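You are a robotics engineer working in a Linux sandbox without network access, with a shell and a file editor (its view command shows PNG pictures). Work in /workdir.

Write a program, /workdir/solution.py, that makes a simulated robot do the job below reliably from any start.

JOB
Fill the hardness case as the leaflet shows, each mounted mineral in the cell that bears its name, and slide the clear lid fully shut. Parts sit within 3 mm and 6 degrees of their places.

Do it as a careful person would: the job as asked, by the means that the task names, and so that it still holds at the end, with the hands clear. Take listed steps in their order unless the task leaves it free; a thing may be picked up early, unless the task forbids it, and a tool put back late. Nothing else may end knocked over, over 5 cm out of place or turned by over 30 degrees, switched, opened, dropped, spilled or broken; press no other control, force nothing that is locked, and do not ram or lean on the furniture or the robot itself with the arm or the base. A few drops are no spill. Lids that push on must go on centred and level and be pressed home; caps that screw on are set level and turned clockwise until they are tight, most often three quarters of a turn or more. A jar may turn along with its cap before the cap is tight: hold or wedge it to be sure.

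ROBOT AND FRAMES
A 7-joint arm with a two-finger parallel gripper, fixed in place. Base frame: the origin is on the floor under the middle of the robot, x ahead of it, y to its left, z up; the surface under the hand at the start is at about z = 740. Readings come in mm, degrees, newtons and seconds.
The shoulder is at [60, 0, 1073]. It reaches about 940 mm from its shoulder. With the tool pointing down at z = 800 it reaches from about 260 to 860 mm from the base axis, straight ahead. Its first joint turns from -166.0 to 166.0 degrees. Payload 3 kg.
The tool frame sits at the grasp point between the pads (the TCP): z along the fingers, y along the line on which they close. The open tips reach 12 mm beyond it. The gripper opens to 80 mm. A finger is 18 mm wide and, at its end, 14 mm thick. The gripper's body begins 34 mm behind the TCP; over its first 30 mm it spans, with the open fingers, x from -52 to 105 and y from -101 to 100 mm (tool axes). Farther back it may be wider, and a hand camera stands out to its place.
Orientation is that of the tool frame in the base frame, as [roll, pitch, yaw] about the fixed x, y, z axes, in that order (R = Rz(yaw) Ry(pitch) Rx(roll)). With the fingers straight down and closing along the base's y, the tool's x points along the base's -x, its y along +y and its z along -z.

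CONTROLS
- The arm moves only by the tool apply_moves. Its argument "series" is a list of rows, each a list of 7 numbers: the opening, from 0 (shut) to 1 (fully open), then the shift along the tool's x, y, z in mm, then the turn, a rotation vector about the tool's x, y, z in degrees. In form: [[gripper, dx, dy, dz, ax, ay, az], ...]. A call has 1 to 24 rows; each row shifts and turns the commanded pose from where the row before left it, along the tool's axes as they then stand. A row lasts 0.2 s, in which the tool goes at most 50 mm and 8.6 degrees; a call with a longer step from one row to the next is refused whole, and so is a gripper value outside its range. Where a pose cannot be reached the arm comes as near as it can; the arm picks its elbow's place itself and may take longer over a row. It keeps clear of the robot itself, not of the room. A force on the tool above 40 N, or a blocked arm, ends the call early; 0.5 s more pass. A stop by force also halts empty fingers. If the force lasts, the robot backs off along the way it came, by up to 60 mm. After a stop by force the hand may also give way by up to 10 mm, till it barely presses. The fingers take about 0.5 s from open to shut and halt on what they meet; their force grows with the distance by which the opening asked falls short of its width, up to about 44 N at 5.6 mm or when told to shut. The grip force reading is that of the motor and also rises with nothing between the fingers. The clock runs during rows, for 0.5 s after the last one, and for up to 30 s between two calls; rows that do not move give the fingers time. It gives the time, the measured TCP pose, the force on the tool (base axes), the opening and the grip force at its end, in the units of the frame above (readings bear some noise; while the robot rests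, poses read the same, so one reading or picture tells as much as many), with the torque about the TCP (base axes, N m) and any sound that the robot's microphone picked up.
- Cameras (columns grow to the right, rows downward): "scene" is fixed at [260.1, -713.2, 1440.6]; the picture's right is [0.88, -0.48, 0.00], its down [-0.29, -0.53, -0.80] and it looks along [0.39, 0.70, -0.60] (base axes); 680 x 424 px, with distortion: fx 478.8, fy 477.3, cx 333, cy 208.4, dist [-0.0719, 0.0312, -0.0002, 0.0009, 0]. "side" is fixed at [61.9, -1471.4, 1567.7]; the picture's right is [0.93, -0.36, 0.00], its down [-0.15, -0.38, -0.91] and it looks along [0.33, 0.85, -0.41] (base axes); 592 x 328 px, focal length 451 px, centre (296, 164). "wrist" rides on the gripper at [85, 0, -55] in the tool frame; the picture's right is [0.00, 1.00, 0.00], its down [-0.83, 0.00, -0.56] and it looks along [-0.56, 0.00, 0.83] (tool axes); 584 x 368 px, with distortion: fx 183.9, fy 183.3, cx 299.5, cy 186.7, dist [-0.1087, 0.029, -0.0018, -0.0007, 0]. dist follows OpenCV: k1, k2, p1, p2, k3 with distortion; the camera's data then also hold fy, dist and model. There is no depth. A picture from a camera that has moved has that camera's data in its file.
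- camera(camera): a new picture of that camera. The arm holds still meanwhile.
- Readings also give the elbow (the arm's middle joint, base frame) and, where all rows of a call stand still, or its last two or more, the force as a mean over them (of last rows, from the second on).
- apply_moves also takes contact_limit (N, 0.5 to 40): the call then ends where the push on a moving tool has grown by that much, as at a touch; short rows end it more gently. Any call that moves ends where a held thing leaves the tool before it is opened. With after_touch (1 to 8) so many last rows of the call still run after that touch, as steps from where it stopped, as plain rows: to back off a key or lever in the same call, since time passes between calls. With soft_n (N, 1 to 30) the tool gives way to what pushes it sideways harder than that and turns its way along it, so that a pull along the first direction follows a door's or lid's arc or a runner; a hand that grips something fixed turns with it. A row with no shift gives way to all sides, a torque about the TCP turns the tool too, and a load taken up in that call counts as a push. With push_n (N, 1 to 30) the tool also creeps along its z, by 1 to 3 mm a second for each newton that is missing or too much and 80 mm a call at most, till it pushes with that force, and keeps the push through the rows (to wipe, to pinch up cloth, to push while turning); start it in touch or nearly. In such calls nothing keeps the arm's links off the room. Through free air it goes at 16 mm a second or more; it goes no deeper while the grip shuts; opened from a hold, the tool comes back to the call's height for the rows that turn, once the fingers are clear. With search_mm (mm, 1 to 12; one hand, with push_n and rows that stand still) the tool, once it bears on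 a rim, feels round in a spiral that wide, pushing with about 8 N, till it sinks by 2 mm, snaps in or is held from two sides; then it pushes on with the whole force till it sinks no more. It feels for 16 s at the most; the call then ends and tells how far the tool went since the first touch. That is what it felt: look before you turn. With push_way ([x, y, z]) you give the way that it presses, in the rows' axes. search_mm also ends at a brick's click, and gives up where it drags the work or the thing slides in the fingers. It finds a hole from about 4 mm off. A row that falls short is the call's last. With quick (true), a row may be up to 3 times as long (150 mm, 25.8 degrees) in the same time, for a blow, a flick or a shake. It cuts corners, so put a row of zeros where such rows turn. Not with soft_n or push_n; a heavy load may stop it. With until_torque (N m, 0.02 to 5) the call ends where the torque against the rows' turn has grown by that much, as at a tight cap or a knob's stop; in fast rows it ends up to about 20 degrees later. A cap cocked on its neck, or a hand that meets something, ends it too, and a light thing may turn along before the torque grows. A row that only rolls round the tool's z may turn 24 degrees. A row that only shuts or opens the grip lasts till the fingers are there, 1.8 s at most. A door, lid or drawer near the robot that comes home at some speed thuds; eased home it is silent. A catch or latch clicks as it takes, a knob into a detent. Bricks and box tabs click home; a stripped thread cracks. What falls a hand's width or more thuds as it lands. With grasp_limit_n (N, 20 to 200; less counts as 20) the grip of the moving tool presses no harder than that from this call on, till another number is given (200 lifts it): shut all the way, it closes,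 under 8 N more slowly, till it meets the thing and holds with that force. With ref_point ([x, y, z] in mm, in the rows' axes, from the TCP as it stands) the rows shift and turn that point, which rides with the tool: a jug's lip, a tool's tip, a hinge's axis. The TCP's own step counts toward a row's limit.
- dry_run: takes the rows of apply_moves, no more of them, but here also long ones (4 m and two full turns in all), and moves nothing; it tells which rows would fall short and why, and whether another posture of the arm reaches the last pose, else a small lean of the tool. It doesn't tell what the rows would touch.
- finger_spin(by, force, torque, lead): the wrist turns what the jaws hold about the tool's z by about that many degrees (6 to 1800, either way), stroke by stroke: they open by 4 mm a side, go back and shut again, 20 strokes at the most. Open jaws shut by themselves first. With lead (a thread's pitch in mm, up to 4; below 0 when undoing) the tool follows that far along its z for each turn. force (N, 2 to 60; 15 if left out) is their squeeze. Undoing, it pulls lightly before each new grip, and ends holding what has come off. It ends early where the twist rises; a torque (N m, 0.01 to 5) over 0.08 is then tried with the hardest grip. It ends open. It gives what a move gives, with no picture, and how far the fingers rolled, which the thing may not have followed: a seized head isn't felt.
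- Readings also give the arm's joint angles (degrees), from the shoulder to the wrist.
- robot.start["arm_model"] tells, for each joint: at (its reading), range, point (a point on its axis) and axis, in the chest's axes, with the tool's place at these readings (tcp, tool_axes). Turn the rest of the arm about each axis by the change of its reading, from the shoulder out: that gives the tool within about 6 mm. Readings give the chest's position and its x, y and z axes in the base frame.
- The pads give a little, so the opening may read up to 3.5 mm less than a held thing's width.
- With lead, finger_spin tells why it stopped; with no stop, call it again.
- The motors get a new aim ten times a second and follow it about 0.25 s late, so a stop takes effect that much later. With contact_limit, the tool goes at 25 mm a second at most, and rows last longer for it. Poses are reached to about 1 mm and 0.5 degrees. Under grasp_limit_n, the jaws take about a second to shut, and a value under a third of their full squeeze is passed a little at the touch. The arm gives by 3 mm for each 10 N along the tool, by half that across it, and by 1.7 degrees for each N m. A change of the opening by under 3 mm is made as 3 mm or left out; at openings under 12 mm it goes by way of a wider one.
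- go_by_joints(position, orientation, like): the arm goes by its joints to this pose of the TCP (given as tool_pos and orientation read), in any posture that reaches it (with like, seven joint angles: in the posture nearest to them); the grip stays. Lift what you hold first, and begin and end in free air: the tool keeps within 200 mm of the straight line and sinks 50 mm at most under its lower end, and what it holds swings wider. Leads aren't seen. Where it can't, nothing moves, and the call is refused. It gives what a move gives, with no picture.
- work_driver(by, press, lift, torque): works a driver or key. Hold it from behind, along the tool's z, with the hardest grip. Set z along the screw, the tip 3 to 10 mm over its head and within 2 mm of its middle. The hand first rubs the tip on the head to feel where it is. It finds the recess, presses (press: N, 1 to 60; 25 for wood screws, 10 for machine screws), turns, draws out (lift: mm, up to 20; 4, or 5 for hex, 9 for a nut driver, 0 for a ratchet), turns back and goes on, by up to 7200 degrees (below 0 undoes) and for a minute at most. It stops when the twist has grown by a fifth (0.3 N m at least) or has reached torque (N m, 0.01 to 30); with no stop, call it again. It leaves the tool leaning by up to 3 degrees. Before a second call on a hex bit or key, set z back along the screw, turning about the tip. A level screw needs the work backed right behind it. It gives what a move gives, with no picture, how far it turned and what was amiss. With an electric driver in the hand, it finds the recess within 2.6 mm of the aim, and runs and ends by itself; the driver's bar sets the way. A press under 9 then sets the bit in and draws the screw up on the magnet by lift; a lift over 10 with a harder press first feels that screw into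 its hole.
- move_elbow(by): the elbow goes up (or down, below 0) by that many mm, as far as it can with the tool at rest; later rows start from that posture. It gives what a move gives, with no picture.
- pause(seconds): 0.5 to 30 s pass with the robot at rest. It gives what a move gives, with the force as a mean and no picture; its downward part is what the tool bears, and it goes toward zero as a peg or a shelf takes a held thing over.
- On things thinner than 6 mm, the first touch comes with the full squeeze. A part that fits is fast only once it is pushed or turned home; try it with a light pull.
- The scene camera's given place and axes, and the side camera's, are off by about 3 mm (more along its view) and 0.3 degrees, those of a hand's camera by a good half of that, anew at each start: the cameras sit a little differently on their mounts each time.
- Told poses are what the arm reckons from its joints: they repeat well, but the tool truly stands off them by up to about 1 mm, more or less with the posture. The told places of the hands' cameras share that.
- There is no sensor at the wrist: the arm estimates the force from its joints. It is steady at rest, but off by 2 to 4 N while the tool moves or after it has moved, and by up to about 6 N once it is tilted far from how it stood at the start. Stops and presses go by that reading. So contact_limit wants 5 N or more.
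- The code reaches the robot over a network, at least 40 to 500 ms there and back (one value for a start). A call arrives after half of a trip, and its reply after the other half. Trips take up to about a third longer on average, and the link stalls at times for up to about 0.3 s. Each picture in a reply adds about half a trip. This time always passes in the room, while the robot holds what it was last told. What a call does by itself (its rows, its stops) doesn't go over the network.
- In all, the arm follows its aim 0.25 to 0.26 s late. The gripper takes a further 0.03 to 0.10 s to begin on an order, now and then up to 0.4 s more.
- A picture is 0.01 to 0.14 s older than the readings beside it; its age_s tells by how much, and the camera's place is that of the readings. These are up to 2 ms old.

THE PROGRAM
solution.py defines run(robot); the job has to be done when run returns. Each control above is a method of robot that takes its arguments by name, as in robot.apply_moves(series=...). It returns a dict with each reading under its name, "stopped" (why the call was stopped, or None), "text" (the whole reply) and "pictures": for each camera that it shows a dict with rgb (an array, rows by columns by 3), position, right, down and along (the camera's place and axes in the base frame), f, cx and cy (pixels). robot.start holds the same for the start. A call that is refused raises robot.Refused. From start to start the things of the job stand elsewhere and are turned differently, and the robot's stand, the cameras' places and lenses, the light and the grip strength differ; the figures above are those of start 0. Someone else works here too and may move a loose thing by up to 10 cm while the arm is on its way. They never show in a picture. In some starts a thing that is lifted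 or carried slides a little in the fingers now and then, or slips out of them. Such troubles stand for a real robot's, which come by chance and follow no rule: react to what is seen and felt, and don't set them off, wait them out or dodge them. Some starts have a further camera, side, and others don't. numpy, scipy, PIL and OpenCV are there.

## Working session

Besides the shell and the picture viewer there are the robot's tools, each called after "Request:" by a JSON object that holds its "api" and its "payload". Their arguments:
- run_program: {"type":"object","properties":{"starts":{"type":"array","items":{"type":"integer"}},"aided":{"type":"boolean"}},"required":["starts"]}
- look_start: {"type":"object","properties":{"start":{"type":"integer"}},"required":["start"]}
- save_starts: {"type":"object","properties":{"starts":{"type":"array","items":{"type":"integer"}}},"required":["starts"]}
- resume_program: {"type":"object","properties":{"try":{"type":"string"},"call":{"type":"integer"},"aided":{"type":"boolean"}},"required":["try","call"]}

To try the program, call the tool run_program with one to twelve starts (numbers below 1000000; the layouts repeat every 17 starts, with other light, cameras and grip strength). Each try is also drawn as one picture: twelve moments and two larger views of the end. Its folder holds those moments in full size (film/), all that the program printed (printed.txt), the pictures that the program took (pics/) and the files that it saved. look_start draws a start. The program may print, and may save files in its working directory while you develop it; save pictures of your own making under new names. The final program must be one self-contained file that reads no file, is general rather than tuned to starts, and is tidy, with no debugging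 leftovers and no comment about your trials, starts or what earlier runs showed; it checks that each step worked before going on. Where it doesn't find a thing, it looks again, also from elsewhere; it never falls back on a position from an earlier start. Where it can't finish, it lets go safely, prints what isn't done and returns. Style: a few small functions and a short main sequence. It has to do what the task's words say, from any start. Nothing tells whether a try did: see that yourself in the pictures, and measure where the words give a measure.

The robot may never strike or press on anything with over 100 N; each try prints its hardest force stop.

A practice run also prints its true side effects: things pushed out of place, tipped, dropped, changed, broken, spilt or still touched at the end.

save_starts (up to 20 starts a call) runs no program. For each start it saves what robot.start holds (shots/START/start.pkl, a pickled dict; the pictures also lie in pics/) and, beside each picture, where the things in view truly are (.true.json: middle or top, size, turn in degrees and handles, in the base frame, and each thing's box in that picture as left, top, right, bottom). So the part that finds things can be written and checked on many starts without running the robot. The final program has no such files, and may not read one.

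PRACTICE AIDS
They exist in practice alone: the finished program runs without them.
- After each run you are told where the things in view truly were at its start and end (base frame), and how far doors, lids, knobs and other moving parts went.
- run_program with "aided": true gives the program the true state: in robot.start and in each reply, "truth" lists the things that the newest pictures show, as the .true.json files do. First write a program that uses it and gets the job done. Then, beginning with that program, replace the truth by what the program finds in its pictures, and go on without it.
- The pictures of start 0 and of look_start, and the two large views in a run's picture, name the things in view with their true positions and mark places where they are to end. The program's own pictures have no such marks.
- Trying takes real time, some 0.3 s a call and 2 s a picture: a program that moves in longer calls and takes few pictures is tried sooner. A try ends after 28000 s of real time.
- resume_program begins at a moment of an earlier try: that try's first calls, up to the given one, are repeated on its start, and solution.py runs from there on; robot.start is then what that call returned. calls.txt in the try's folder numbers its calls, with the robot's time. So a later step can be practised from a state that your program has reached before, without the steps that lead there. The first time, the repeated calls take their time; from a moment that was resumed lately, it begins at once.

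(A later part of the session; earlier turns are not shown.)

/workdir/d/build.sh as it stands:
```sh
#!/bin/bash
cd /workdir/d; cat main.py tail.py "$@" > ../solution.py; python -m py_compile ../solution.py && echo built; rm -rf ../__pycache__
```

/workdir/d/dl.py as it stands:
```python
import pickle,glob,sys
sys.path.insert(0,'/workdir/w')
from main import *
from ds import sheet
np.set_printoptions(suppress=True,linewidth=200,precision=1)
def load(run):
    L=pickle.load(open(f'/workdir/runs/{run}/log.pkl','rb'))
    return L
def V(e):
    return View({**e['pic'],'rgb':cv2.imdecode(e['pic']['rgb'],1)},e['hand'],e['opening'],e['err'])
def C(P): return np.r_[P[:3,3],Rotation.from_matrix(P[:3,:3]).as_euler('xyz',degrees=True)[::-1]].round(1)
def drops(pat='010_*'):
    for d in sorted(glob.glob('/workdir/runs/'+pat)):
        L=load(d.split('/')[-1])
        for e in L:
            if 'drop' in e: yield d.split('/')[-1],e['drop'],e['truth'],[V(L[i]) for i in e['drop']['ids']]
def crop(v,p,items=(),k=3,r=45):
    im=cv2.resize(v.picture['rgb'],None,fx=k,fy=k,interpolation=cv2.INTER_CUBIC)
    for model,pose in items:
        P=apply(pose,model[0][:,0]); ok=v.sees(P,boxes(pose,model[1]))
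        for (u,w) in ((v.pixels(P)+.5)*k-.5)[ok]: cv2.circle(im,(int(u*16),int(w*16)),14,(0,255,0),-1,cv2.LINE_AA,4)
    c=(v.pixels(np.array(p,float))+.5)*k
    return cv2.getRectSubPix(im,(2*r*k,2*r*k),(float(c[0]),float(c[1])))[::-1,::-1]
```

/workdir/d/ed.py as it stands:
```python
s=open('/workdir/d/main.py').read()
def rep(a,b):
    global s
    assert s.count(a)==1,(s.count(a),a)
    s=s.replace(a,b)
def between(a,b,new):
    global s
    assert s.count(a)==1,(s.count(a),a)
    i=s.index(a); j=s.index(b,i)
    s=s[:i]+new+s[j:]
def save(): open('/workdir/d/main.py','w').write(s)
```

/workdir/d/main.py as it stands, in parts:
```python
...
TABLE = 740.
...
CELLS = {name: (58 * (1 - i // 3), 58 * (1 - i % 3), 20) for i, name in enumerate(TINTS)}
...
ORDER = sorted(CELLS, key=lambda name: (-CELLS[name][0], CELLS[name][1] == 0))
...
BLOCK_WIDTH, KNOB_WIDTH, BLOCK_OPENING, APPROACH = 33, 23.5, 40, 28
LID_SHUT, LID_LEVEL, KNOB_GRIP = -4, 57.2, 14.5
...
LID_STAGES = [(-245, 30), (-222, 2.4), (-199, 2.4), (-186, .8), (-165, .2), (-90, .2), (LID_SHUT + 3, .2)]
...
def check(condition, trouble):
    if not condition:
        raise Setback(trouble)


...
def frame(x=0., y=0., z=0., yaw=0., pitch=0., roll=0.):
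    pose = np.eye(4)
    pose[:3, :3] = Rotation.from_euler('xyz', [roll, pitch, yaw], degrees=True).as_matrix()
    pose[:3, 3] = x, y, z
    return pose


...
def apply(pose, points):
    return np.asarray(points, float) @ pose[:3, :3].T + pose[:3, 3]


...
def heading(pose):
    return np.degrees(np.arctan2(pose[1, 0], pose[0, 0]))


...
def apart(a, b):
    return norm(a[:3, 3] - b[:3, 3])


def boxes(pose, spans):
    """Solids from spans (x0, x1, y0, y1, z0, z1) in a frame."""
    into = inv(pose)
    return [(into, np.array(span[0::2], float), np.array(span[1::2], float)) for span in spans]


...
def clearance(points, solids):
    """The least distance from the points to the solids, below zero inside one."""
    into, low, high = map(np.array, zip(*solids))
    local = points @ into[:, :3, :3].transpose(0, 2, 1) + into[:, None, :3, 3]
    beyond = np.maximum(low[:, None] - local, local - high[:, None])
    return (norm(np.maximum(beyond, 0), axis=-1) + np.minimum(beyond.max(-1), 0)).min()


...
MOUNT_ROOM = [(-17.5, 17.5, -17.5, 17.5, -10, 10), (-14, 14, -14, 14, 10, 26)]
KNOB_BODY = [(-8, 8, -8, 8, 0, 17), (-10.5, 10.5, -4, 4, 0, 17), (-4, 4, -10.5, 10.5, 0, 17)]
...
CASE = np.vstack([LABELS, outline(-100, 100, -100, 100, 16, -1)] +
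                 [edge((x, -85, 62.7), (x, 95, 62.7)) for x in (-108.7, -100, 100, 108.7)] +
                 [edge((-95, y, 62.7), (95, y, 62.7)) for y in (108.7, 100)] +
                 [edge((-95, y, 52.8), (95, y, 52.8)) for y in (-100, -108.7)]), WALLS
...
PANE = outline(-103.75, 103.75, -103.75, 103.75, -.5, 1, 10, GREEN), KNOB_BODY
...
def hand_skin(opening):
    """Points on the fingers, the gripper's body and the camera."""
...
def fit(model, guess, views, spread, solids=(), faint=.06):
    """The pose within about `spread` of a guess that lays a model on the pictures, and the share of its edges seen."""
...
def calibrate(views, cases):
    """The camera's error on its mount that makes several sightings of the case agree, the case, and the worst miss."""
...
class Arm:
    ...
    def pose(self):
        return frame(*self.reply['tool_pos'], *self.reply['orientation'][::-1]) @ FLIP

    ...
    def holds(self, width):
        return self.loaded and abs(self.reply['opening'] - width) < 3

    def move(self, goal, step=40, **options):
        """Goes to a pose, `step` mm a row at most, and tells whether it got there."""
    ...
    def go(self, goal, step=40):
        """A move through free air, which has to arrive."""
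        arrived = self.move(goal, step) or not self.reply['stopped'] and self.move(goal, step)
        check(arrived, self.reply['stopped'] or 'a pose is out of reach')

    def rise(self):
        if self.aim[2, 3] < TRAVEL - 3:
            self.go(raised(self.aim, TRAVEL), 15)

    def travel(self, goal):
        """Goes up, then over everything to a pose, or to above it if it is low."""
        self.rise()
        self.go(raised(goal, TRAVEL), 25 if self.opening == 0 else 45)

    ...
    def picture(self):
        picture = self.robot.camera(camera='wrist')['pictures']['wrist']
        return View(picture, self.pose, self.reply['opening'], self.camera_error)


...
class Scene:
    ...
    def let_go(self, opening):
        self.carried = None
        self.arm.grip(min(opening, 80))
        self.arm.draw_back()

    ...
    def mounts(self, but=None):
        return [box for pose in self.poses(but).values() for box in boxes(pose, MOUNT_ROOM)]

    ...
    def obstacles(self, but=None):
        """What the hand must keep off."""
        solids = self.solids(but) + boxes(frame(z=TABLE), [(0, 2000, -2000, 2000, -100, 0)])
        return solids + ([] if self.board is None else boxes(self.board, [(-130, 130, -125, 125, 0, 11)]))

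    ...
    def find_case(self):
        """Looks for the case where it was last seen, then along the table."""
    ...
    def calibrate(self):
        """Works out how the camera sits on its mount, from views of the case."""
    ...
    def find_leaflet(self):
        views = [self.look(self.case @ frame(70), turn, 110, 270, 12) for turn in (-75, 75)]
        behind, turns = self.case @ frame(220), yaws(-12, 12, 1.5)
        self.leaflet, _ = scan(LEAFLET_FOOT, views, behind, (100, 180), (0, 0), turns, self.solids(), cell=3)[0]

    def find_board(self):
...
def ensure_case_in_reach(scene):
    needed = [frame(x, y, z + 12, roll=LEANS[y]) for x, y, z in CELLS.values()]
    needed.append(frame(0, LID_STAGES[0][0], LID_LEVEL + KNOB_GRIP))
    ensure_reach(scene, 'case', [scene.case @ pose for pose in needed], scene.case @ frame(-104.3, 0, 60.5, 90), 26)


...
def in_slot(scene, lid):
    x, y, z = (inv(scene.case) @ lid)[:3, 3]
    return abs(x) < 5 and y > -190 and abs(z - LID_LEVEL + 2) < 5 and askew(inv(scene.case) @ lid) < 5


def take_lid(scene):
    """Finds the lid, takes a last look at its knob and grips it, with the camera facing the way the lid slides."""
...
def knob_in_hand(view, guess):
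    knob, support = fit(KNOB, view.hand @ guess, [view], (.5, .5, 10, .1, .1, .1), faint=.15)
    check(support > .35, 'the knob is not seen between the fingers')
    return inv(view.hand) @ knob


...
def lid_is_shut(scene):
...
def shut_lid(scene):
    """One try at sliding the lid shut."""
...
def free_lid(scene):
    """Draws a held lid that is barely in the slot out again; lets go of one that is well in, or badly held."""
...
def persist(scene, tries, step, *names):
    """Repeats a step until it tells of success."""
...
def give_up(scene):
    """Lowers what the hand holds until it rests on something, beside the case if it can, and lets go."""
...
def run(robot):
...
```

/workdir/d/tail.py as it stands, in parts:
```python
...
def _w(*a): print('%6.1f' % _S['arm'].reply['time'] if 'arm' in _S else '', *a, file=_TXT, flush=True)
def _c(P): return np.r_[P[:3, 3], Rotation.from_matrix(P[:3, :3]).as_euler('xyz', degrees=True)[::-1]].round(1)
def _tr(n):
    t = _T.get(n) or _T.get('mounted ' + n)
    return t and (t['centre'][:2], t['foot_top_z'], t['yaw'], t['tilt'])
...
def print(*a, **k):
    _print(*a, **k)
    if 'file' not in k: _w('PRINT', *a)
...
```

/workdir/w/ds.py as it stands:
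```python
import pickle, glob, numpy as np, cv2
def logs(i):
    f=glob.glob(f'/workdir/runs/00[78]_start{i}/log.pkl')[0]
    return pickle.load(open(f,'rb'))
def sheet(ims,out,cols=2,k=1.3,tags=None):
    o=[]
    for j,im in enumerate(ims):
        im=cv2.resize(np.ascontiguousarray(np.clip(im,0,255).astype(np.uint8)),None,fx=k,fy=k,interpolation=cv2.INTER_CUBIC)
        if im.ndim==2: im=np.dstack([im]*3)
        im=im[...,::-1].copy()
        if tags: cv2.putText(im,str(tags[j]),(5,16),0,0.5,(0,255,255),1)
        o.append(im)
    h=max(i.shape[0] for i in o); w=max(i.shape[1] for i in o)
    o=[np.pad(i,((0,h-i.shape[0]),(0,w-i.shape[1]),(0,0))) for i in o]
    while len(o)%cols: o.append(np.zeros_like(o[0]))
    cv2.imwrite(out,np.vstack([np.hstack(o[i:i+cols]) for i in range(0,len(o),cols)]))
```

View /workdir/d/o1.png

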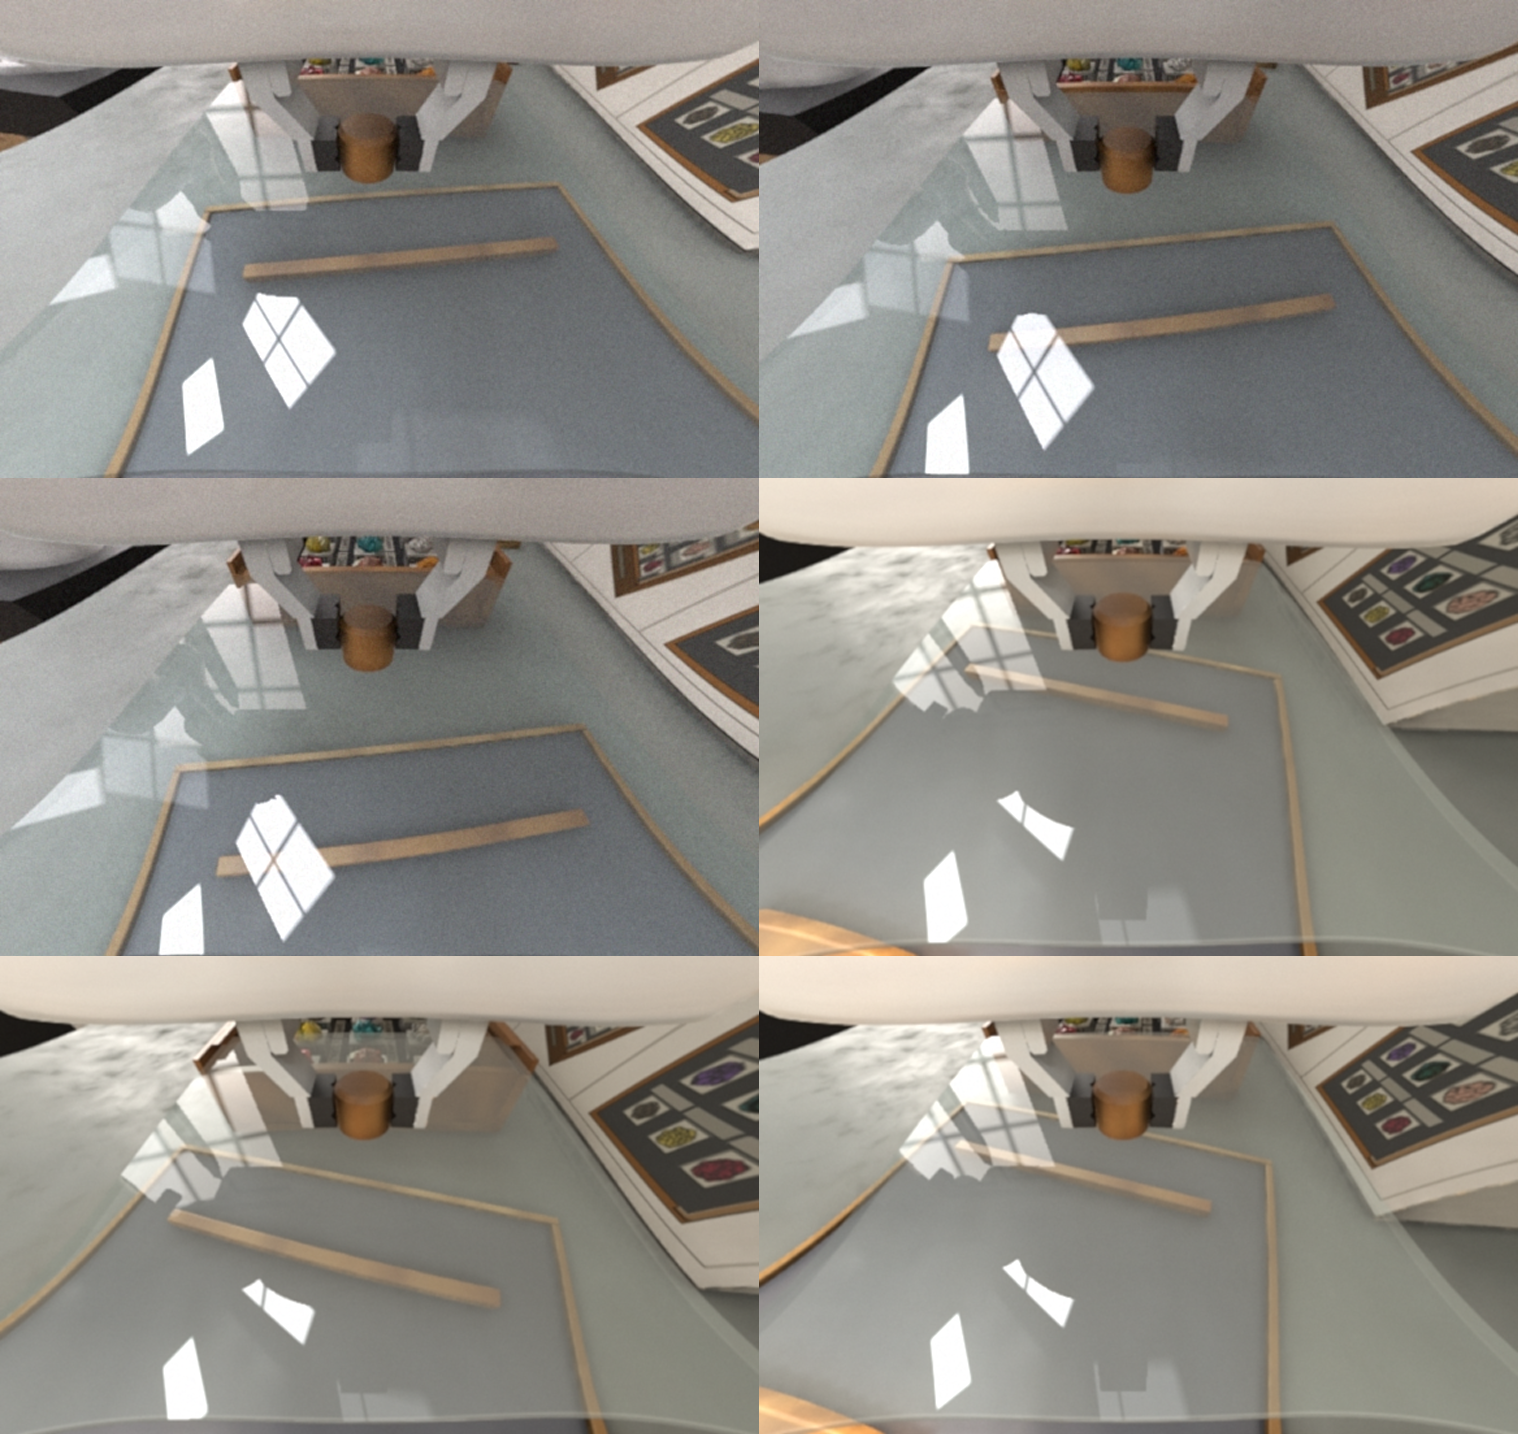

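```bash
cd /workdir/d; grep -B6 -A3 "knob is not seen" ../runs/021_start40/dev.txt | sed 's/  */ /g' | cut -c1-170; cat > e43.py <<'E'
import ed
R=ed.rep
ed.between("def slide_lid(scene):","def lid_is_shut(scene):",'''def case_is_in_place(scene, view):
    """Whether what shows of the case past the held lid is where it was; that is too little to correct its pose by."""
    solids = scene.mounts() + boxes(view.hand @ scene.held, KNOB_BODY)
    case, support = fit(CASE, scene.case, [view], (2, 2, 1, .3, .3, .7), solids)
    return support > .44 and apart(case, scene.case) < 4


def slide_lid(scene):
    """Takes the held lid through the stages of its way into the slot, checking at each on the grip and on the case."""
    arm, gripped = scene.arm, scene.held
    seen, lid = knob_in_hand(arm.picture(), gripped), arm.pose @ gripped
    start = (inv(scene.case) @ lid)[1, 3] if in_slot(scene, lid) else -np.inf
    for y, height in [stage for stage in LID_STAGES if stage[0] > start]:
        target = scene.case @ frame(0, y, LID_LEVEL + height, 90)
        for _ in range(3):
            if height > 20:
                arm.travel(target @ inv(scene.held))
            else:
                arrived = arm.move(target @ inv(scene.held), 5, contact_limit=7 if y < LID_GUIDED else 14)
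                check(arrived or y > LID_SHUT, 'the lid is held up on its way into the slot')
            check(arm.holds(KNOB_WIDTH), 'the lid slipped out')
            view = arm.picture()
            scene.held = frame(z=knob_in_hand(view, seen)[2, 3] - seen[2, 3]) @ gripped
            check(y > LID_SHUT or case_is_in_place(scene, view), 'the case has moved')
            if y > LID_GUIDED or height > 20 or abs((view.hand @ scene.held - target)[2, 3]) < 1.5:
                break


''')
ed.between("def shut_lid(scene):","# ---------------------------------------------------------------- the job",'''def shut_lid(scene):
    """One try at sliding the lid shut."""
    ensure_case_in_reach(scene)
    take_lid(scene)
    slide_lid(scene)
    scene.let_go(50)
    scene.last_seen['lid'] = scene.case
    check(lid_is_shut(scene), 'the lid is not fully shut')
    return True


''')
R('''def recover(scene, name=None):''','''def put_down(scene):
    """Takes a mount off the case, or a lid out of the slot's mouth, lowers it till it rests on something and lets go."""
    arm = scene.arm
    hand = inv(scene.case) @ arm.pose
    if scene.carried in CELLS:
        arm.travel(scene.case @ frame(-170, yaw=heading(hand)))
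    elif LID_STAGES[0][0] < hand[1, 3] < LID_GUIDED:
        arm.move(scene.case @ frame(y=LID_STAGES[0][0] - hand[1, 3]) @ hand, 5, contact_limit=14)
    arm.move(frame(z=TABLE + 14 - arm.pose[2, 3]) @ arm.pose, 3, contact_limit=6)
    scene.let_go(arm.reply['opening'] + 16)


def recover(scene, name=None):''')
R("        free_lid(scene)\n","        put_down(scene)\n")
ed.between("def give_up(scene):","def run(robot):","")
R("            give_up(scene)\n","""            if scene.arm.loaded:
                put_down(scene)
            scene.arm.rise()
""")
R('''        skin = np.vstack([hand_skin(80)] + ([apply(self.held, PANE[0][:, 0])] if self.carried == 'lid' else []))
''','')
R("clearance(apply(hand, skin), self.obstacles()) < 12","clearance(apply(hand, hand_skin(80)), self.obstacles()) < 12")
R("LID_SHUT, LID_LEVEL, KNOB_GRIP = -4, 57.2, 14.5","LID_SHUT, LID_GUIDED, LID_LEVEL, KNOB_GRIP = -4, -150, 57.2, 14.5")
R("Takes a mount off the case, or a lid out of the slot's mouth, lowers it till it rests on something and lets go.","Takes a mount off the case, or the lid out of the slot's mouth, lowers it till it rests and lets go.")
ed.save()
E
python e43.py; awk 'length>120 {print NR": "$0}' main.py
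cat > s23.py <<'E'
from dl import *
import re
num=lambda s:[float(x) for x in re.findall(r'-?\d+\.?\d*',s)]
class S: pass
rng=np.random.default_rng(0); good=[];bad=[]
for d in sorted(glob.glob('/workdir/runs/013*')+glob.glob('/workdir/runs/021*')):
    T=open(d+'/dev.txt').read().split('\n'); L=load(d.split('/')[-1]); out=[]; c0=None
    for i,l in enumerate(T):
        if 'PRINT' in l and out: break
        if 'fit track_case' in l:
            if 'knob_in_hand' not in T[i-1]: c0=num(l.split(']',1)[1]); continue
            v=V(L[int(num(l.split('CASE')[1])[0])]); case=frame(*c0[:4]); knob=frame(*num(T[i-1].split(']',1)[1])[:6])
            def f(case):
                sol=[b for c in CELLS.values() for b in boxes(case@frame(*c),MOUNT_ROOM)]+boxes(knob,KNOB_BODY)
                P,s=fit(CASE,case,[v],(2,2,1,.3,.3,.7),sol); return s,apart(P,case)
            out.append('%.2f/%.1f'%f(case))
            if '41' not in d:
                a=rng.uniform(0,6.3); r=rng.uniform(12,100); s,m=f(frame(r*np.cos(a),r*np.sin(a))@case); bad.append(s>.44 and m<4)
    print(d[-11:],*out)
print('moved case passed:',np.mean(bad),len(bad))
E
export OMP_NUM_THREADS=1; python s23.py
```

```text
 592.8 fit track_case CASE [109] [709.4 19.1 739.9 -4.4 0. -0. ] d [-0. 0.6 -0.1 -0. 0. -0. ] 0.61
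 596.9 move 404 True [702.5 -70.6 811.4 85.6 0. 0. ] miss [-0.4 -0.1 0.1] [0.2, 0.1, -2.4]
 596.9 fit knob_in_hand KNOB [110] [702. -70.9 798. 85.5 -0.1 0. ] d [-0.1 -0.1 -0.1 0. -0. -0. ] 0.66
 596.9 fit track_case CASE [110] [709.5 19.4 739.9 -4.5 -0. 0. ] d [ 0. 0.4 0.1 0. -0. -0.1] 0.56
 601.4 move 406 True [709.4 18.5 811.1 85.5 0. 0. ] miss [0.3 0.7 1.1] [0.0, 0.5, -0.7]
 601.4 fit knob_in_hand KNOB [111] [709.6 19. 790.4 85.5 -0.1 0. ] d [-0.1 -0.2 -8.3 0. -0. -0. ] 0.33
 601.4 PRINT Setback: the knob is not seen between the fingers
 610.1 fit track_case CASE [113] [709.5 19.3 740. -4.4 -0. 0.1] d [-0.2 -0.2 -0.1 -0.1 -0. -0.1] 0.59
 610.1 find_case [709.5 19.3 740. -4.4 0. 0. ] ([710.0, 20.0], [740.0, 803.0], -94.0, 0)
 620.9 fit fit_lid KNOB [115, 116, 117] [708.8 13.1 796.7 -0. -0. -0. ] d [-0.9 1.9 0.7 -0. -0. -0. ] 0.69
013_start18
013_start20 0.62/1.2 0.70/0.7 0.62/0.9 0.59/1.0 0.64/1.0 0.57/0.9 0.62/0.7
013_start21 0.64/0.5 0.72/0.4 0.63/0.4 0.64/0.4 0.64/0.4 0.68/0.5 0.57/0.4 0.60/0.7
013_start22 0.52/0.2 0.66/0.2 0.62/0.4 0.58/0.4 0.62/0.3 0.62/0.2 0.56/0.3 0.65/0.2
013_start23 0.53/0.6 0.67/0.1 0.67/0.1 0.63/0.4 0.55/0.2 0.56/0.6 0.57/1.0 0.60/0.9
013_start24 0.59/0.5 0.65/0.5 0.62/0.6 0.63/0.4 0.63/0.2 0.53/0.4 0.59/0.8
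013_start25 0.58/0.7 0.61/0.2 0.66/0.1 0.60/0.2 0.66/0.5 0.56/0.3 0.60/0.2
013_start26 0.55/1.0 0.67/0.7 0.58/0.8 0.54/0.9 0.53/1.3 0.56/0.8 0.58/0.7 0.62/0.3
021_start32 0.59/0.8 0.68/0.4 0.66/0.7 0.65/0.6 0.67/0.4 0.55/0.5 0.61/0.4
021_start33 0.61/0.1 0.71/0.2 0.64/0.1 0.55/0.3 0.63/0.4 0.57/0.5 0.59/0.9
021_start34 0.59/0.6 0.64/0.5 0.69/0.6 0.60/0.6 0.63/0.7 0.67/0.6 0.53/0.4 0.59/0.3
021_start35 0.55/0.6 0.63/0.5 0.59/0.7 0.58/0.6 0.61/0.4 0.56/0.5 0.61/0.7
021_start36 0.51/0.6 0.64/0.4 0.61/0.7 0.60/0.7 0.52/0.4 0.50/0.6
021_start37 0.61/0.5 0.69/0.4 0.64/0.4 0.62/0.5 0.66/0.5 0.56/0.7 0.60/0.3
021_start38 0.59/0.3 0.68/0.2 0.65/0.5 0.59/0.7 0.60/0.4 0.54/0.5 0.60/0.5
021_start39 0.58/0.8 0.56/0.6 0.58/0.4 0.52/0.5 0.58/0.6 0.58/0.8 0.60/0.7
021_start40 0.59/0.4 0.65/0.1 0.64/0.1 0.55/0.5 0.61/0.3 0.56/0.1
021_start41 0.61/0.3 0.71/0.1 0.56/0.9 0.50/1.1 0.39/1.3 0.35/1.9
moved case passed: 0.1391304347826087 115
```

```bash
cd /workdir/d; cat > e44.py <<'E'
import ed
R=ed.rep
ed.between("def case_is_in_place(scene, view):","def lid_is_shut(scene):",'''def check_way(scene, view):
    """Checks that the case is still where it was; too little of it shows past the fingers to correct its pose by."""
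    solids = scene.mounts() + boxes(view.hand @ scene.held, KNOB_BODY)
    _, support = fit(CASE, scene.case, [view], (2, 2, 1, .3, .3, .7), solids)
    check(support > .44, 'the case has moved')


def slide_lid(scene):
    """Takes the held lid stage by stage into the slot, allowing for any slide in the fingers, and presses it home."""
    arm, gripped = scene.arm, scene.held
    seen, lid = knob_in_hand(arm.picture(), gripped), arm.pose @ gripped
    start = (inv(scene.case) @ lid)[1, 3] if in_slot(scene, lid) else -np.inf
    for y, height in [stage for stage in LID_STAGES if stage[0] > start]:
        target = scene.case @ frame(0, y, LID_LEVEL + height, 90)
        for _ in range(3):
            if height > 20:
                arm.travel(target @ inv(scene.held))
            else:
                arrived = arm.move(target @ inv(scene.held), 5, contact_limit=7 if y < LID_GUIDED else 14)
                check(arrived, 'the lid is held up on its way into the slot')
            check(arm.holds(KNOB_WIDTH), 'the lid slipped out')
            view = arm.picture()
            scene.held = frame(z=knob_in_hand(view, seen)[2, 3] - seen[2, 3]) @ gripped
            check_way(scene, view)
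            if height > 20 or abs((view.hand @ scene.held - target)[2, 3]) < 1.5:
                break
    arm.move(scene.case @ frame(0, LID_SHUT + 3, LID_LEVEL + .2, 90) @ inv(scene.held), 5, contact_limit=14)


''')
R("its height over the slot; the last stage presses it home.","its height over the slot.")
R(", (-90, .2), (LID_SHUT + 3, .2)]",", (-90, .2)]")
ed.save()
E
python e44.py; awk 'length>120 {print NR": "$0}' main.py; cat > inject5.py <<'E'

# lid trials: provoked jams
_errs = [frame(z=6), frame(z=-7), frame(y=8), frame(pitch=-3)]
_tl = take_lid
def take_lid(scene):
    _tl(scene)
    _S['err'] = _errs.pop(0) if _errs else np.eye(4)
    _w('INJECT', _c(_S['err']), _tr('hardness case'))
_mv2 = Arm.move
def _move2(s, goal, step=40, **o):
    if _tb.extract_stack()[-2].name == 'slide_lid': goal = goal @ inv(_S['err'])
    return _mv2(s, goal, step, **o)
Arm.move = _move2
def _run(robot):
    scene = Scene(Arm(robot))
    if robot.start['time'] > 10: scene.seated = set(ORDER)
    scene.calibrate(); scene.find_leaflet(); scene.find_board(); scene.find_case()
    try: persist(scene, 10, shut_lid); print('lid done')
    except Setback as e: print('FAIL', e)
E
./build.sh inject5.py; grep -n "camera" ../runs/021_start41/calls.txt | sed -n '70,76p' | cut -c1-80;  grep -n "camera" ../runs/021_start36/calls.txt | sed -n '117,122p' | cut -c1-80
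```

```text
built
290:290 419.2 s camera
292:292 421.7 s camera
294:294 425.2 s camera
296:296 429.7 s camera
298:298 433.8 s camera
300:300 436.3 s camera
302:302 438.8 s camera
487:487 712.5 s camera
489:489 714.9 s camera
491:491 717.3 s camera
493:493 720.4 s camera
495:495 724.7 s camera
497:497 729.0 s camera
```

Request:
{"api": "run_program", "payload": {"starts": [2,9], "aided": true}}

```text
start 2: the program ran to its end; ended at 691 s after 421 calls; force stops 0; side effects: none; picture: runs/022_start2/film.png
truly, at the start (base frame, mm): hardness case middle [751.0, -28.0, 771.0], turned -88.0 degrees; mounted talc middle [730.0, 154.0, 768.0], turned -86.0 degrees; mounted gypsum middle [825.0, 304.0, 766.0], turned -97.0 degrees; mounted calcite middle [652.0, 230.0, 765.0], turned -88.0 degrees; mounted fluorite middle [726.0, 284.0, 766.0], turned -63.0 degrees; mounted apatite middle [828.0, 380.0, 758.0], turned -122.0 degrees; mounted orthoclase middle [652.0, 154.0, 766.0], turned -84.0 degrees; mounted quartz middle [808.0, 184.0, 766.0], turned -108.0 degrees; mounted topaz middle [710.0, 226.0, 768.0], turned 6.0 degrees; mounted corundum middle [675.0, 385.0, 757.0], turned 93.0 degrees; sliding lid middle [713.0, -408.0, 767.0], turned 10.0 degrees
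truly, at the end (base frame, mm): hardness case middle [768.0, -23.0, 771.0], turned -84.0 degrees; mounted talc middle [730.0, 154.0, 768.0], turned -86.0 degrees; mounted gypsum middle [825.0, 304.0, 766.0], turned -97.0 degrees; mounted calcite middle [652.0, 230.0, 765.0], turned -88.0 degrees; mounted fluorite middle [726.0, 284.0, 766.0], turned -63.0 degrees; mounted apatite middle [828.0, 380.0, 758.0], turned -122.0 degrees; mounted orthoclase middle [652.0, 154.0, 766.0], turned -84.0 degrees; mounted quartz middle [808.0, 184.0, 766.0], turned -108.0 degrees; mounted topaz middle [710.0, 226.0, 768.0], turned 6.0 degrees; mounted corundum middle [675.0, 385.0, 757.0], turned 93.0 degrees; sliding lid middle [769.0, -27.0, 805.0], turned 96.0 degrees; hardness case leaflet middle [1031.0, -44.0, 873.0], turned -89.0 degrees; mineral board middle [730.0, 230.0, 746.0], turned -90.0 degrees; lid board middle [717.0, -312.0, 748.0], turned -103.0 degrees
Setback: the case was out of reach
Setback: the case has moved
Setback: the lid is held up on its way into the slot
Setback: the case has moved
Setback: the lid is held up on its way into the slot
Setback: stopped in row 5: the held thing left the tool; the commanded pose is now the measured one
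Setback: the lid was out of reach
Setback: the lid is not fully shut
Setback: the lid is not in sight
lid done

start 9: the program ran to its end; ended at 296 s after 213 calls; force stops 0; side effects: none; picture: runs/022_start9/film.png
truly, at the start (base frame, mm): hardness case middle [661.0, 15.0, 771.0], turned -86.0 degrees; mounted talc middle [554.0, 437.0, 759.0], turned -63.0 degrees; mounted gypsum middle [695.0, 432.0, 757.0], turned -162.0 degrees; mounted calcite middle [602.0, 280.0, 765.0], turned -88.0 degrees; mounted fluorite middle [758.0, 204.0, 766.0], turned -81.0 degrees; mounted apatite middle [657.0, 375.0, 767.0], turned 99.0 degrees; mounted orthoclase middle [602.0, 204.0, 766.0], turned -84.0 degrees; mounted quartz middle [777.0, 336.0, 766.0], turned 153.0 degrees; mounted topaz middle [581.0, 365.0, 768.0], turned 53.0 degrees; mounted corundum middle [677.0, 311.0, 766.0], turned -7.0 degrees; sliding lid middle [643.0, -304.0, 769.0], turned 138.0 degrees
truly, at the end (base frame, mm): hardness case middle [665.0, 56.0, 771.0], turned -80.0 degrees; mounted talc middle [554.0, 438.0, 759.0], turned -64.0 degrees; mounted gypsum middle [693.0, 445.0, 757.0], turned -175.0 degrees; mounted calcite middle [595.0, 294.0, 765.0], turned -83.0 degrees; mounted fluorite middle [756.0, 231.0, 766.0], turned -76.0 degrees; mounted apatite middle [641.0, 393.0, 767.0], turned 104.0 degrees; mounted orthoclase middle [601.0, 218.0, 766.0], turned -79.0 degrees; mounted quartz middle [764.0, 364.0, 766.0], turned 158.0 degrees; mounted topaz middle [567.0, 377.0, 768.0], turned 58.0 degrees; mounted corundum middle [667.0, 331.0, 766.0], turned -2.0 degrees; sliding lid middle [666.0, 52.0, 805.0], turned 100.0 degrees; mineral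 board middle [672.0, 301.0, 746.0], turned -85.0 degrees; hardness case leaflet middle [978.0, 43.0, 873.0], turned -88.0 degrees; lid board middle [693.0, -250.0, 748.0], turned -92.0 degrees
Setback: the lid is held up on its way into the slot
Setback: the lid is held up on its way into the slot
Setback: the case has moved
Setback: the lid is held up on its way into the slot
lid done
```

```bash
cd /workdir; for s in 2 9; do echo == $s; grep "INJECT\|PRINT\|find_lid\|slide_lid \|lid_is_shut\|stop\|check_way\|find_case" runs/022_start$s/dev.txt | grep -v "fit find_\|fit fit" | sed 's/  */ /g; s/[][()]//g' | cut -c1-150; done
```

```text
== 2
 10.3 find_case 806.5 -43.7 739.9 1.6 0. 0.  805.0, -45.0, 740.0, 803.0, -89.0, 0
 42.6 find_case 805.7 -43.9 739.9 1.5 0. 0.  805.0, -45.0, 740.0, 803.0, -89.0, 0
 59.7 PRINT Setback: the case was out of reach
 66.9 find_case 766.9 -43.7 740.1 1.5 0. 0.  767.0, -44.0, 740.0, 803.0, -89.0, 0
 79.2 find_lid  713.4 -406.4 759. 10.2 -2.4 4.9 713.0, -408.0, 742.0, 792.0, 10.0, 6
 87.3 INJECT 0. 0. 6. 0. 0. 0. 767.0, -44.0, 740.0, 803.0, -89.0, 0
 92.7 fit check_way CASE 22 766.8 -43.8 740. 1.7 -0. -0.  d -0.1 -0.1 -0.1 -0. -0. 0.1 0.65
 95.9 fit check_way CASE 23 766.9 -44. 739.9 1.5 -0. 0.  d -0. -0.3 -0.2 0. -0. 0.  0.72
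 97.4 fit check_way CASE 24 766.9 -43.9 739.9 1.5 -0. 0.  d  0. -0.2 -0.2 0. -0. 0.  0.72
 98.9 fit check_way CASE 25 766.9 -43.7 740.1 1.5 0. 0.  d  0. 0. 0. 0. 0. -0. 0.00
 98.9 PRINT Setback: the case has moved
 101.2 stop 65 stopped in row 13: the force on the tool changed by as much 774.1, -289.2, 775.0 0.6, -0.8, -1.4 23.5
 115.1 find_case 766.8 -43.8 739.9 1.5 0. 0.  767.0, -44.0, 740.0, 803.0, -89.0, 0
 126.8 find_lid  774.8 -289.3 760.4 1.7 -0.3 -0.6 774.0, -290.0, 757.0, 781.0, 91.0, 0
 135.2 INJECT  0. 0. -7. 0. 0. 0. 767.0, -44.0, 740.0, 803.0, -89.0, 0
 138.6 fit check_way CASE 34 766.9 -43.9 739.9 1.6 0. 0.  d  0.1 -0.1 -0. 0. 0. 0.1 0.64
 141.3 fit check_way CASE 35 766.9 -44.1 739.7 1.5 -0. 0.  d  0.1 -0.2 -0.2 0. -0. 0.  0.68
 142.9 fit check_way CASE 36 767.1 -44. 739.9 1.5 -0. 0.  d  0.3 -0.1 -0.1 0. -0. 0.  0.65
 144.4 fit check_way CASE 37 766.8 -44.1 739.8 1.5 -0. 0.  d  0.1 -0.2 -0.2 0. -0. 0.  0.68
 146.9 fit check_way CASE 38 766.9 -44. 739.8 1.5 -0. 0.  d  0.1 -0.2 -0.2 0. -0. 0.  0.67
 148.4 fit check_way CASE 39 766.8 -43.9 739.8 1.5 -0. -0.  d  0. -0.1 -0.1 -0. -0. 0.  0.67
 149.9 fit check_way CASE 40 766.8 -44. 739.8 1.5 -0. -0.  d  0. -0.1 -0.1 -0. -0. 0.  0.67
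 151.8 fit check_way CASE 41 767. -44.4 740. 1.5 0. -0.  d  0.2 -0.5 0. -0. 0. 0.  0.68
 153.3 fit check_way CASE 42 767. -44.4 740. 1.5 0. 0.  d  0.2 -0.6 0.1 0. 0. 0.  0.66
 154.8 fit check_way CASE 43 767. -44.6 739.9 1.5 0. 0.  d  0.2 -0.8 -0. 0. 0. -0.  0.66
 157.2 fit check_way CASE 44 766.9 -44.1 739.9 1.6 -0. -0.  d  0.1 -0.3 -0.1 -0. -0. 0.  0.64
 158.7 fit check_way CASE 45 766.8 -44.1 740. 1.5 0. -0.  d  0. -0.3 0. -0. 0. 0.  0.64
 160.2 fit check_way CASE 46 766.8 -44.3 739.9 1.5 0. -0.  d  0. -0.5 -0. -0. 0. 0.  0.64
 160.2 stop 113 stopped in row 5: the held thing left the tool; the commande 770.6, -183.9, 818.3 -0.4, -0.2, -1.1 0.0
 162.1 PRINT Setback: the lid is held up on its way into the slot
 170.6 find_case 767. -43.9 740. 1.5 0. 0.  767.0, -44.0, 740.0, 803.0, -89.0, 0
 181.8 find_lid  771.7 -200.9 785.9 2.6 -0.4 16.9 771.0, -204.0, 751.0, 836.0, 93.0, 17
 196.8 INJECT 0. 8. 0. 0. 0. 0. 767.0, -44.0, 740.0, 803.0, -89.0, 0
 200.5 fit check_way CASE 56 767.1 -44. 739.9 1.6 0. -0.  d  0.1 -0.2 -0.1 -0. 0. 0.1 0.63
 203.4 fit check_way CASE 57 767. -44. 740. 1.5 0. 0.  d -0. -0.1 -0.1 0. 0. -0.  0.72
 205.8 fit check_way CASE 58 767.5 -42.6 740.6 1.8 -0. -0.2 d  0.6 1.3 0.6 -0.2 -0. 0.3 0.61
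 207.6 fit check_way CASE 59 768.3 -43.9 740.1 2. -0.1 0.1 d  1.3 -0. 0.1 0.1 -0.1 0.5 0.41
 207.6 PRINT Setback: the case has moved
 211.2 stop 145 stopped in row 15: the force on the tool changed by as much 782.0, -288.1, 774.6 0.2, -0.3, -1.6 23.5
 225.2 find_case 769.5 -34.6 739.8 5.9 0. 0.  769.0, -35.0, 740.0, 803.0, -84.0, 0
 236.8 find_lid  782.5 -289.3 760.5 86.6 0.4 -0.3 782.0, -290.0, 757.0, 781.0, 87.0, 0
 267.0 INJECT  0. 0. 0. 0. -3. 0. 769.0, -35.0, 740.0, 803.0, -84.0, 0
 270.6 fit check_way CASE 72 768.9 -34.8 739.8 6. 0. 0.  d -0.6 -0.1 -0. 0. 0. 0.1 0.66
 273.4 fit check_way CASE 73 769.5 -34.7 739.8 5.9 -0. 0.  d -0. -0.1 -0.1 0. -0. 0.  0.74
 273.4 stop 180 stopped in row 6: the force on the tool changed by as much a 790.1, -238.9, 816.2 -0.4, -0.4, -3.3 23.5
 275.8 PRINT Setback: the lid is held up on its way into the slot
 278.3 stop 182 stopped in row 15: the force on the tool changed by as much 793.9, -277.6, 776.4 0.5, -2.4, -1.5 23.5
 292.6 find_case 768.1 -24.3 740. 5.9 0. 0.  768.0, -25.0, 740.0, 803.0, -84.0, 0
 304.4 find_lid  794.8 -277.3 760.8 6.2 -0.1 -0.2 794.0, -278.0, 757.0, 781.0, 96.0, 0
 334.3 INJECT 0. 0. 0. 0. 0. 0. 768.0, -25.0, 740.0, 803.0, -84.0, 0
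 334.3 stop 212 stopped in row 5: the held thing left the tool; the commande 794.3, -276.9, 829.1 -0.2, -0.4, -0.8 0.0
 336.2 PRINT Setback: stopped in row 5: the held thing left the tool; the commanded pose is now the measured one
 343.7 find_case 768.3 -24.2 739.9 5.9 0. 0.  768.0, -25.0, 740.0, 803.0, -84.0, 0
 355.3 find_lid  795.7 -277.6 760.7 6.1 -0. -0.2 795.0, -278.0, 757.0, 781.0, 96.0, 0
 394.8 PRINT Setback: the lid was out of reach
 401.1 find_case 768. -24.3 740. 5.9 0. 0.  768.0, -25.0, 740.0, 803.0, -84.0, 0
 414.5 find_lid  781. -276.8 760.8 6. -0.4 -0.1 780.0, -277.0, 757.0, 781.0, 96.0, 0
 444.2 INJECT 0. 0. 0. 0. 0. 0. 768.0, -25.0, 740.0, 803.0, -84.0, 0
 447.6 fit check_way CASE 108 767.8 -24.6 739.8 5.9 0. -0.  d -0.2 -0.2 -0.2 -0. 0. 0.1 0.67
 450.5 fit check_way CASE 109 767.8 -24.5 740. 5.9 0. 0.  d -0.3 -0.2 -0.1 0. 0. 0.  0.74
 452.7 fit check_way CASE 110 768.1 -24.7 739.8 5.9 -0. 0.  d  0.1 -0.3 -0.2 0. -0. 0.  0.69
 454.6 fit check_way CASE 111 768.1 -24.7 739.8 6. -0. 0.  d  0.1 -0.3 -0.2 0. -0. 0.1 0.67
 456.9 fit check_way CASE 112 768.2 -24.5 739.9 6. -0. -0.  d  0.2 -0.2 -0.1 -0. -0. 0.1 0.66
 461.4 fit check_way CASE 113 768.4 -24.3 739.8 6. -0. -0.  d  0.4 0. -0.2 -0. -0. 0.1 0.59
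 466.3 slide_lid 769.0, -32.0, 793.0, 817.0, 96.0, 0 768.0, -25.0, 740.0, 803.0, -84.0, 0
 475.6 fit lid_is_shut KNOB 114, 115 769.2 -31.6 796.5 5.9 -0. 0.  d  0.5 -3.3 -0.7 0. -0. 0.  0.69
 475.6 lid_is_shut False 769.0, -32.0, 793.0, 817.0, 96.0, 0 768.0, -25.0, 740.0, 803.0, -84.0, 0
 475.6 PRINT Setback: the lid is not fully shut
 481.4 find_case 768.7 -23.9 739.9 6. 0. 0.  768.0, -25.0, 740.0, 803.0, -84.0, 0
 590.6 PRINT Setback: the lid is not in sight
 599.5 find_case 768.6 -24.2 740.1 6. 0. 0.  768.0, -25.0, 740.0, 803.0, -84.0, 0
 672.7 find_lid 769.5 -31.6 796.6 5.9 -0. -0.2 769.0, -32.0, 793.0, 817.0, 96.0, 0
 679.9 INJECT 0. 0. 0. 0. 0. 0. 768.0, -25.0, 740.0, 803.0, -84.0, 0
 681.5 slide_lid 769.0, -27.0, 793.0, 818.0, 96.0, 0 768.0, -23.0, 740.0, 803.0, -84.0, 0
 690.5 fit lid_is_shut KNOB 176, 177 769.6 -26.8 796.7 6. 0. 0.  d  0.7 1.3 -0.6 0. 0. 0.  0.68
 690.5 lid_is_shut True 769.0, -27.0, 793.0, 817.0, 96.0, 0 768.0, -23.0, 740.0, 803.0, -84.0, 0
 690.5 PRINT lid done
== 9
 4.5 find_case 661.1 14.9 739.8 4. 0. 0.  661.0, 15.0, 740.0, 803.0, -86.0, 0
 33.3 find_case 661.3 14.6 739.8 4. 0. 0.  661.0, 15.0, 740.0, 803.0, -86.0, 0
 44.1 find_lid  643.2 -303.4 760.9 48.5 -0. -0.1 643.0, -304.0, 757.0, 781.0, 138.0, 0
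 61.4 INJECT 0. 0. 6. 0. 0. 0. 661.0, 15.0, 740.0, 803.0, -86.0, 0
 65.2 fit check_way CASE 20 661. 14.6 740. 4. 0. 0.  d -0.2 0. 0.2 0. 0. 0.1 0.65
 68.0 fit check_way CASE 21 661.3 14.5 739.7 3.9 0. 0.  d  0. -0.1 -0.1 0. 0. -0.  0.79
 69.1 fit check_way CASE 22 661.3 14.4 739.7 3.9 0. 0.  d  0. -0.1 -0.1 0. 0. -0.  0.76
 70.2 fit check_way CASE 23 661.3 14.5 739.8 4. -0. 0.  d  0. -0.1 -0. 0. -0. 0.  0.75
 70.2 stop 52 stopped in row 5: the force on the tool changed by as much a 675.9, -192.4, 807.3 -0.3, 1.0, -1.8 23.5
 72.0 PRINT Setback: the lid is held up on its way into the slot
 74.4 stop 54 stopped in row 13: the force on the tool changed by as much 678.5, -230.1, 774.9 -1.1, 2.3, -0.3 23.5
 86.9 find_case 660.6 22.1 739.9 3.8 0. 0.  660.0, 22.0, 740.0, 803.0, -86.0, 0
 97.2 find_lid  678.9 -230.8 760.4 3.7 -0.1 -0.2 678.0, -231.0, 757.0, 781.0, 94.0, 0
 104.5 INJECT  0. 0. -7. 0. 0. 0. 660.0, 22.0, 740.0, 803.0, -86.0, 0
 107.4 fit check_way CASE 32 660.6 22.3 740.2 3.9 -0. -0.  d  0. 0.2 0.3 -0. -0. 0.1 0.67
 109.8 fit check_way CASE 33 660.6 21.9 739.9 3.8 0. 0.  d -0.1 -0.2 -0. 0. 0. 0.  0.66
 110.9 fit check_way CASE 34 660.6 22. 740. 3.8 -0. 0.  d -0. -0.1 0.1 0. -0. 0.  0.63
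 112.0 fit check_way CASE 35 660.6 22. 739.9 3.8 -0. 0.  d -0. -0.1 0. 0. -0. 0.  0.62
 113.9 fit check_way CASE 36 660.6 22. 739.9 3.8 -0. 0.  d -0.1 -0.1 0. 0. -0. -0.  0.68
 115.0 fit check_way CASE 37 660.5 21.9 739.9 3.8 -0. 0.  d -0.1 -0.1 -0. 0. -0. -0.  0.69
 116.2 fit check_way CASE 38 660.6 21.9 739.9 3.8 -0. 0.  d  0. -0.1 0. 0. -0. -0.  0.70
 117.7 fit check_way CASE 39 660.5 23.5 740.5 3.8 -0. -0.1 d -0. 1.4 0.6 -0.1 -0. 0.  0.66
 118.8 fit check_way CASE 40 660.5 23.5 740.6 3.8 -0. -0.1 d -0. 1.4 0.7 -0.1 -0. 0.  0.66
 119.9 fit check_way CASE 41 660.5 23.9 740.7 3.9 -0. -0.2 d  0. 1.8 0.8 -0.2 -0. 0.1 0.68
 119.9 stop 96 stopped in row 4: the force on the tool changed by as much a 672.6, -154.8, 818.2 -0.8, 0.5, -2.6 23.5
 121.4 PRINT Setback: the lid is held up on its way into the slot
 125.0 stop 98 stopped in row 18: the force on the tool changed by as much 677.4, -223.0, 774.5 -0.8, 1.9, -2.2 23.5
 138.4 find_case 659.5 38.3 739.8 4.3 0. 0.  659.0, 38.0, 740.0, 803.0, -86.0, 0
 148.5 find_lid  677.8 -222.8 760.9 3. -0.1 -0.1 677.0, -223.0, 757.0, 781.0, 93.0, 0
 155.8 INJECT 0. 8. 0. 0. 0. 0. 659.0, 38.0, 740.0, 803.0, -86.0, 0
 158.7 fit check_way CASE 50 659.6 38.5 740.1 4.4 0. 0.  d 0.1 0.1 0.3 0. 0. 0.1 0.68
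 161.3 fit check_way CASE 51 659.3 38.6 740.2 4.3 -0. -0.  d -0.2 0.3 0.3 -0. -0. 0.  0.76
 163.2 fit check_way CASE 52 661.4 39.2 740.4 4.4 -0. -0.1 d  2. 0.7 0.5 -0.1 -0. 0.1 0.63
 164.7 fit check_way CASE 53 663.5 40. 740.6 4.6 -0. -0.1 d  4.1 1.3 0.8 -0.1 -0. 0.3 0.62
 166.7 fit check_way CASE 54 661.8 38.7 739.9 3.9 -0. -0.  d  2.3 0.2 0.1 -0. -0. -0.4 0.33
 166.7 PRINT Setback: the case has moved
 170.8 stop 131 stopped in row 15: the force on the tool changed by as much 687.1, -201.0, 774.7 -0.3, 1.3, -2.2 23.5
 183.7 find_case 666.3 49.9 739.8 10.3 0. 0.  666.0, 50.0, 740.0, 803.0, -80.0, 0
 193.6 find_lid  687.4 -203.4 759.3 83.7 -3.2 0.1 687.0, -204.0, 749.0, 787.0, 84.0, 3
 207.4 INJECT  0. 0. 0. 0. -3. 0. 666.0, 50.0, 740.0, 803.0, -80.0, 0
 210.7 fit check_way CASE 65 666.5 49.9 740. 10.4 0. 0.  d  0.2 -0. 0.2 0. 0. 0.1 0.67
 213.2 fit check_way CASE 66 666.3 50.1 739.9 10.3 -0. -0.  d -0. 0.2 0.1 -0. -0. 0.  0.75
 213.2 stop 161 stopped in row 5: the force on the tool changed by as much a 703.9, -157.5, 813.8 0.2, 0.3, -3.2 23.5
 215.0 PRINT Setback: the lid is held up on its way into the slot
 217.2 stop 163 stopped in row 15: the force on the tool changed by as much 710.5, -190.3, 775.3 0.0, 1.3, -2.0 23.5
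 230.0 find_case 666. 55.7 740. 10.1 0. 0.  666.0, 56.0, 740.0, 803.0, -80.0, 0
 240.4 find_lid  710.9 -191.5 760.3 10.2 -0.8 3.  711.0, -192.0, 750.0, 787.0, 100.0, 3
 268.4 INJECT 0. 0. 0. 0. 0. 0. 666.0, 56.0, 740.0, 803.0, -80.0, 0
 271.3 fit check_way CASE 79 666. 55.4 740. 10.2 0. 0.  d -0. -0.3 0. 0. 0. 0.1 0.65
 273.8 fit check_way CASE 80 665.7 56. 740.4 10.1 0. -0.  d -0.2 0.3 0.4 -0. 0. -0.  0.69
 275.8 fit check_way CASE 81 666. 55.7 740.1 10.2 -0. 0.  d  0. -0. 0.1 0. -0. 0.  0.69
 277.3 fit check_way CASE 82 666.1 55.5 740. 10.1 -0. 0.  d  0.1 -0.2 0. 0. -0. 0.  0.66
 279.2 fit check_way CASE 83 666.1 55.4 740.1 10.2 -0. 0.  d -0. -0.4 0.1 0. -0. 0.1 0.69
 283.3 fit check_way CASE 84 666.1 55.5 740.5 10. -0. 0.1 d  0.1 -0.3 0.5 0.1 -0. -0.1 0.60
 287.8 slide_lid 666.0, 52.0, 794.0, 818.0, 100.0, 0 665.0, 56.0, 740.0, 803.0, -80.0, 0
 295.6 fit lid_is_shut KNOB 85, 86 666.2 52.2 796.9 10.1 0. 0.  d -0.4 0.5 -0.3 0. 0. -0.  0.72
 295.6 lid_is_shut True 666.0, 52.0, 793.0, 817.0, 100.0, 0 665.0, 56.0, 740.0, 803.0, -80.0, 0
 295.6 PRINT lid done
```

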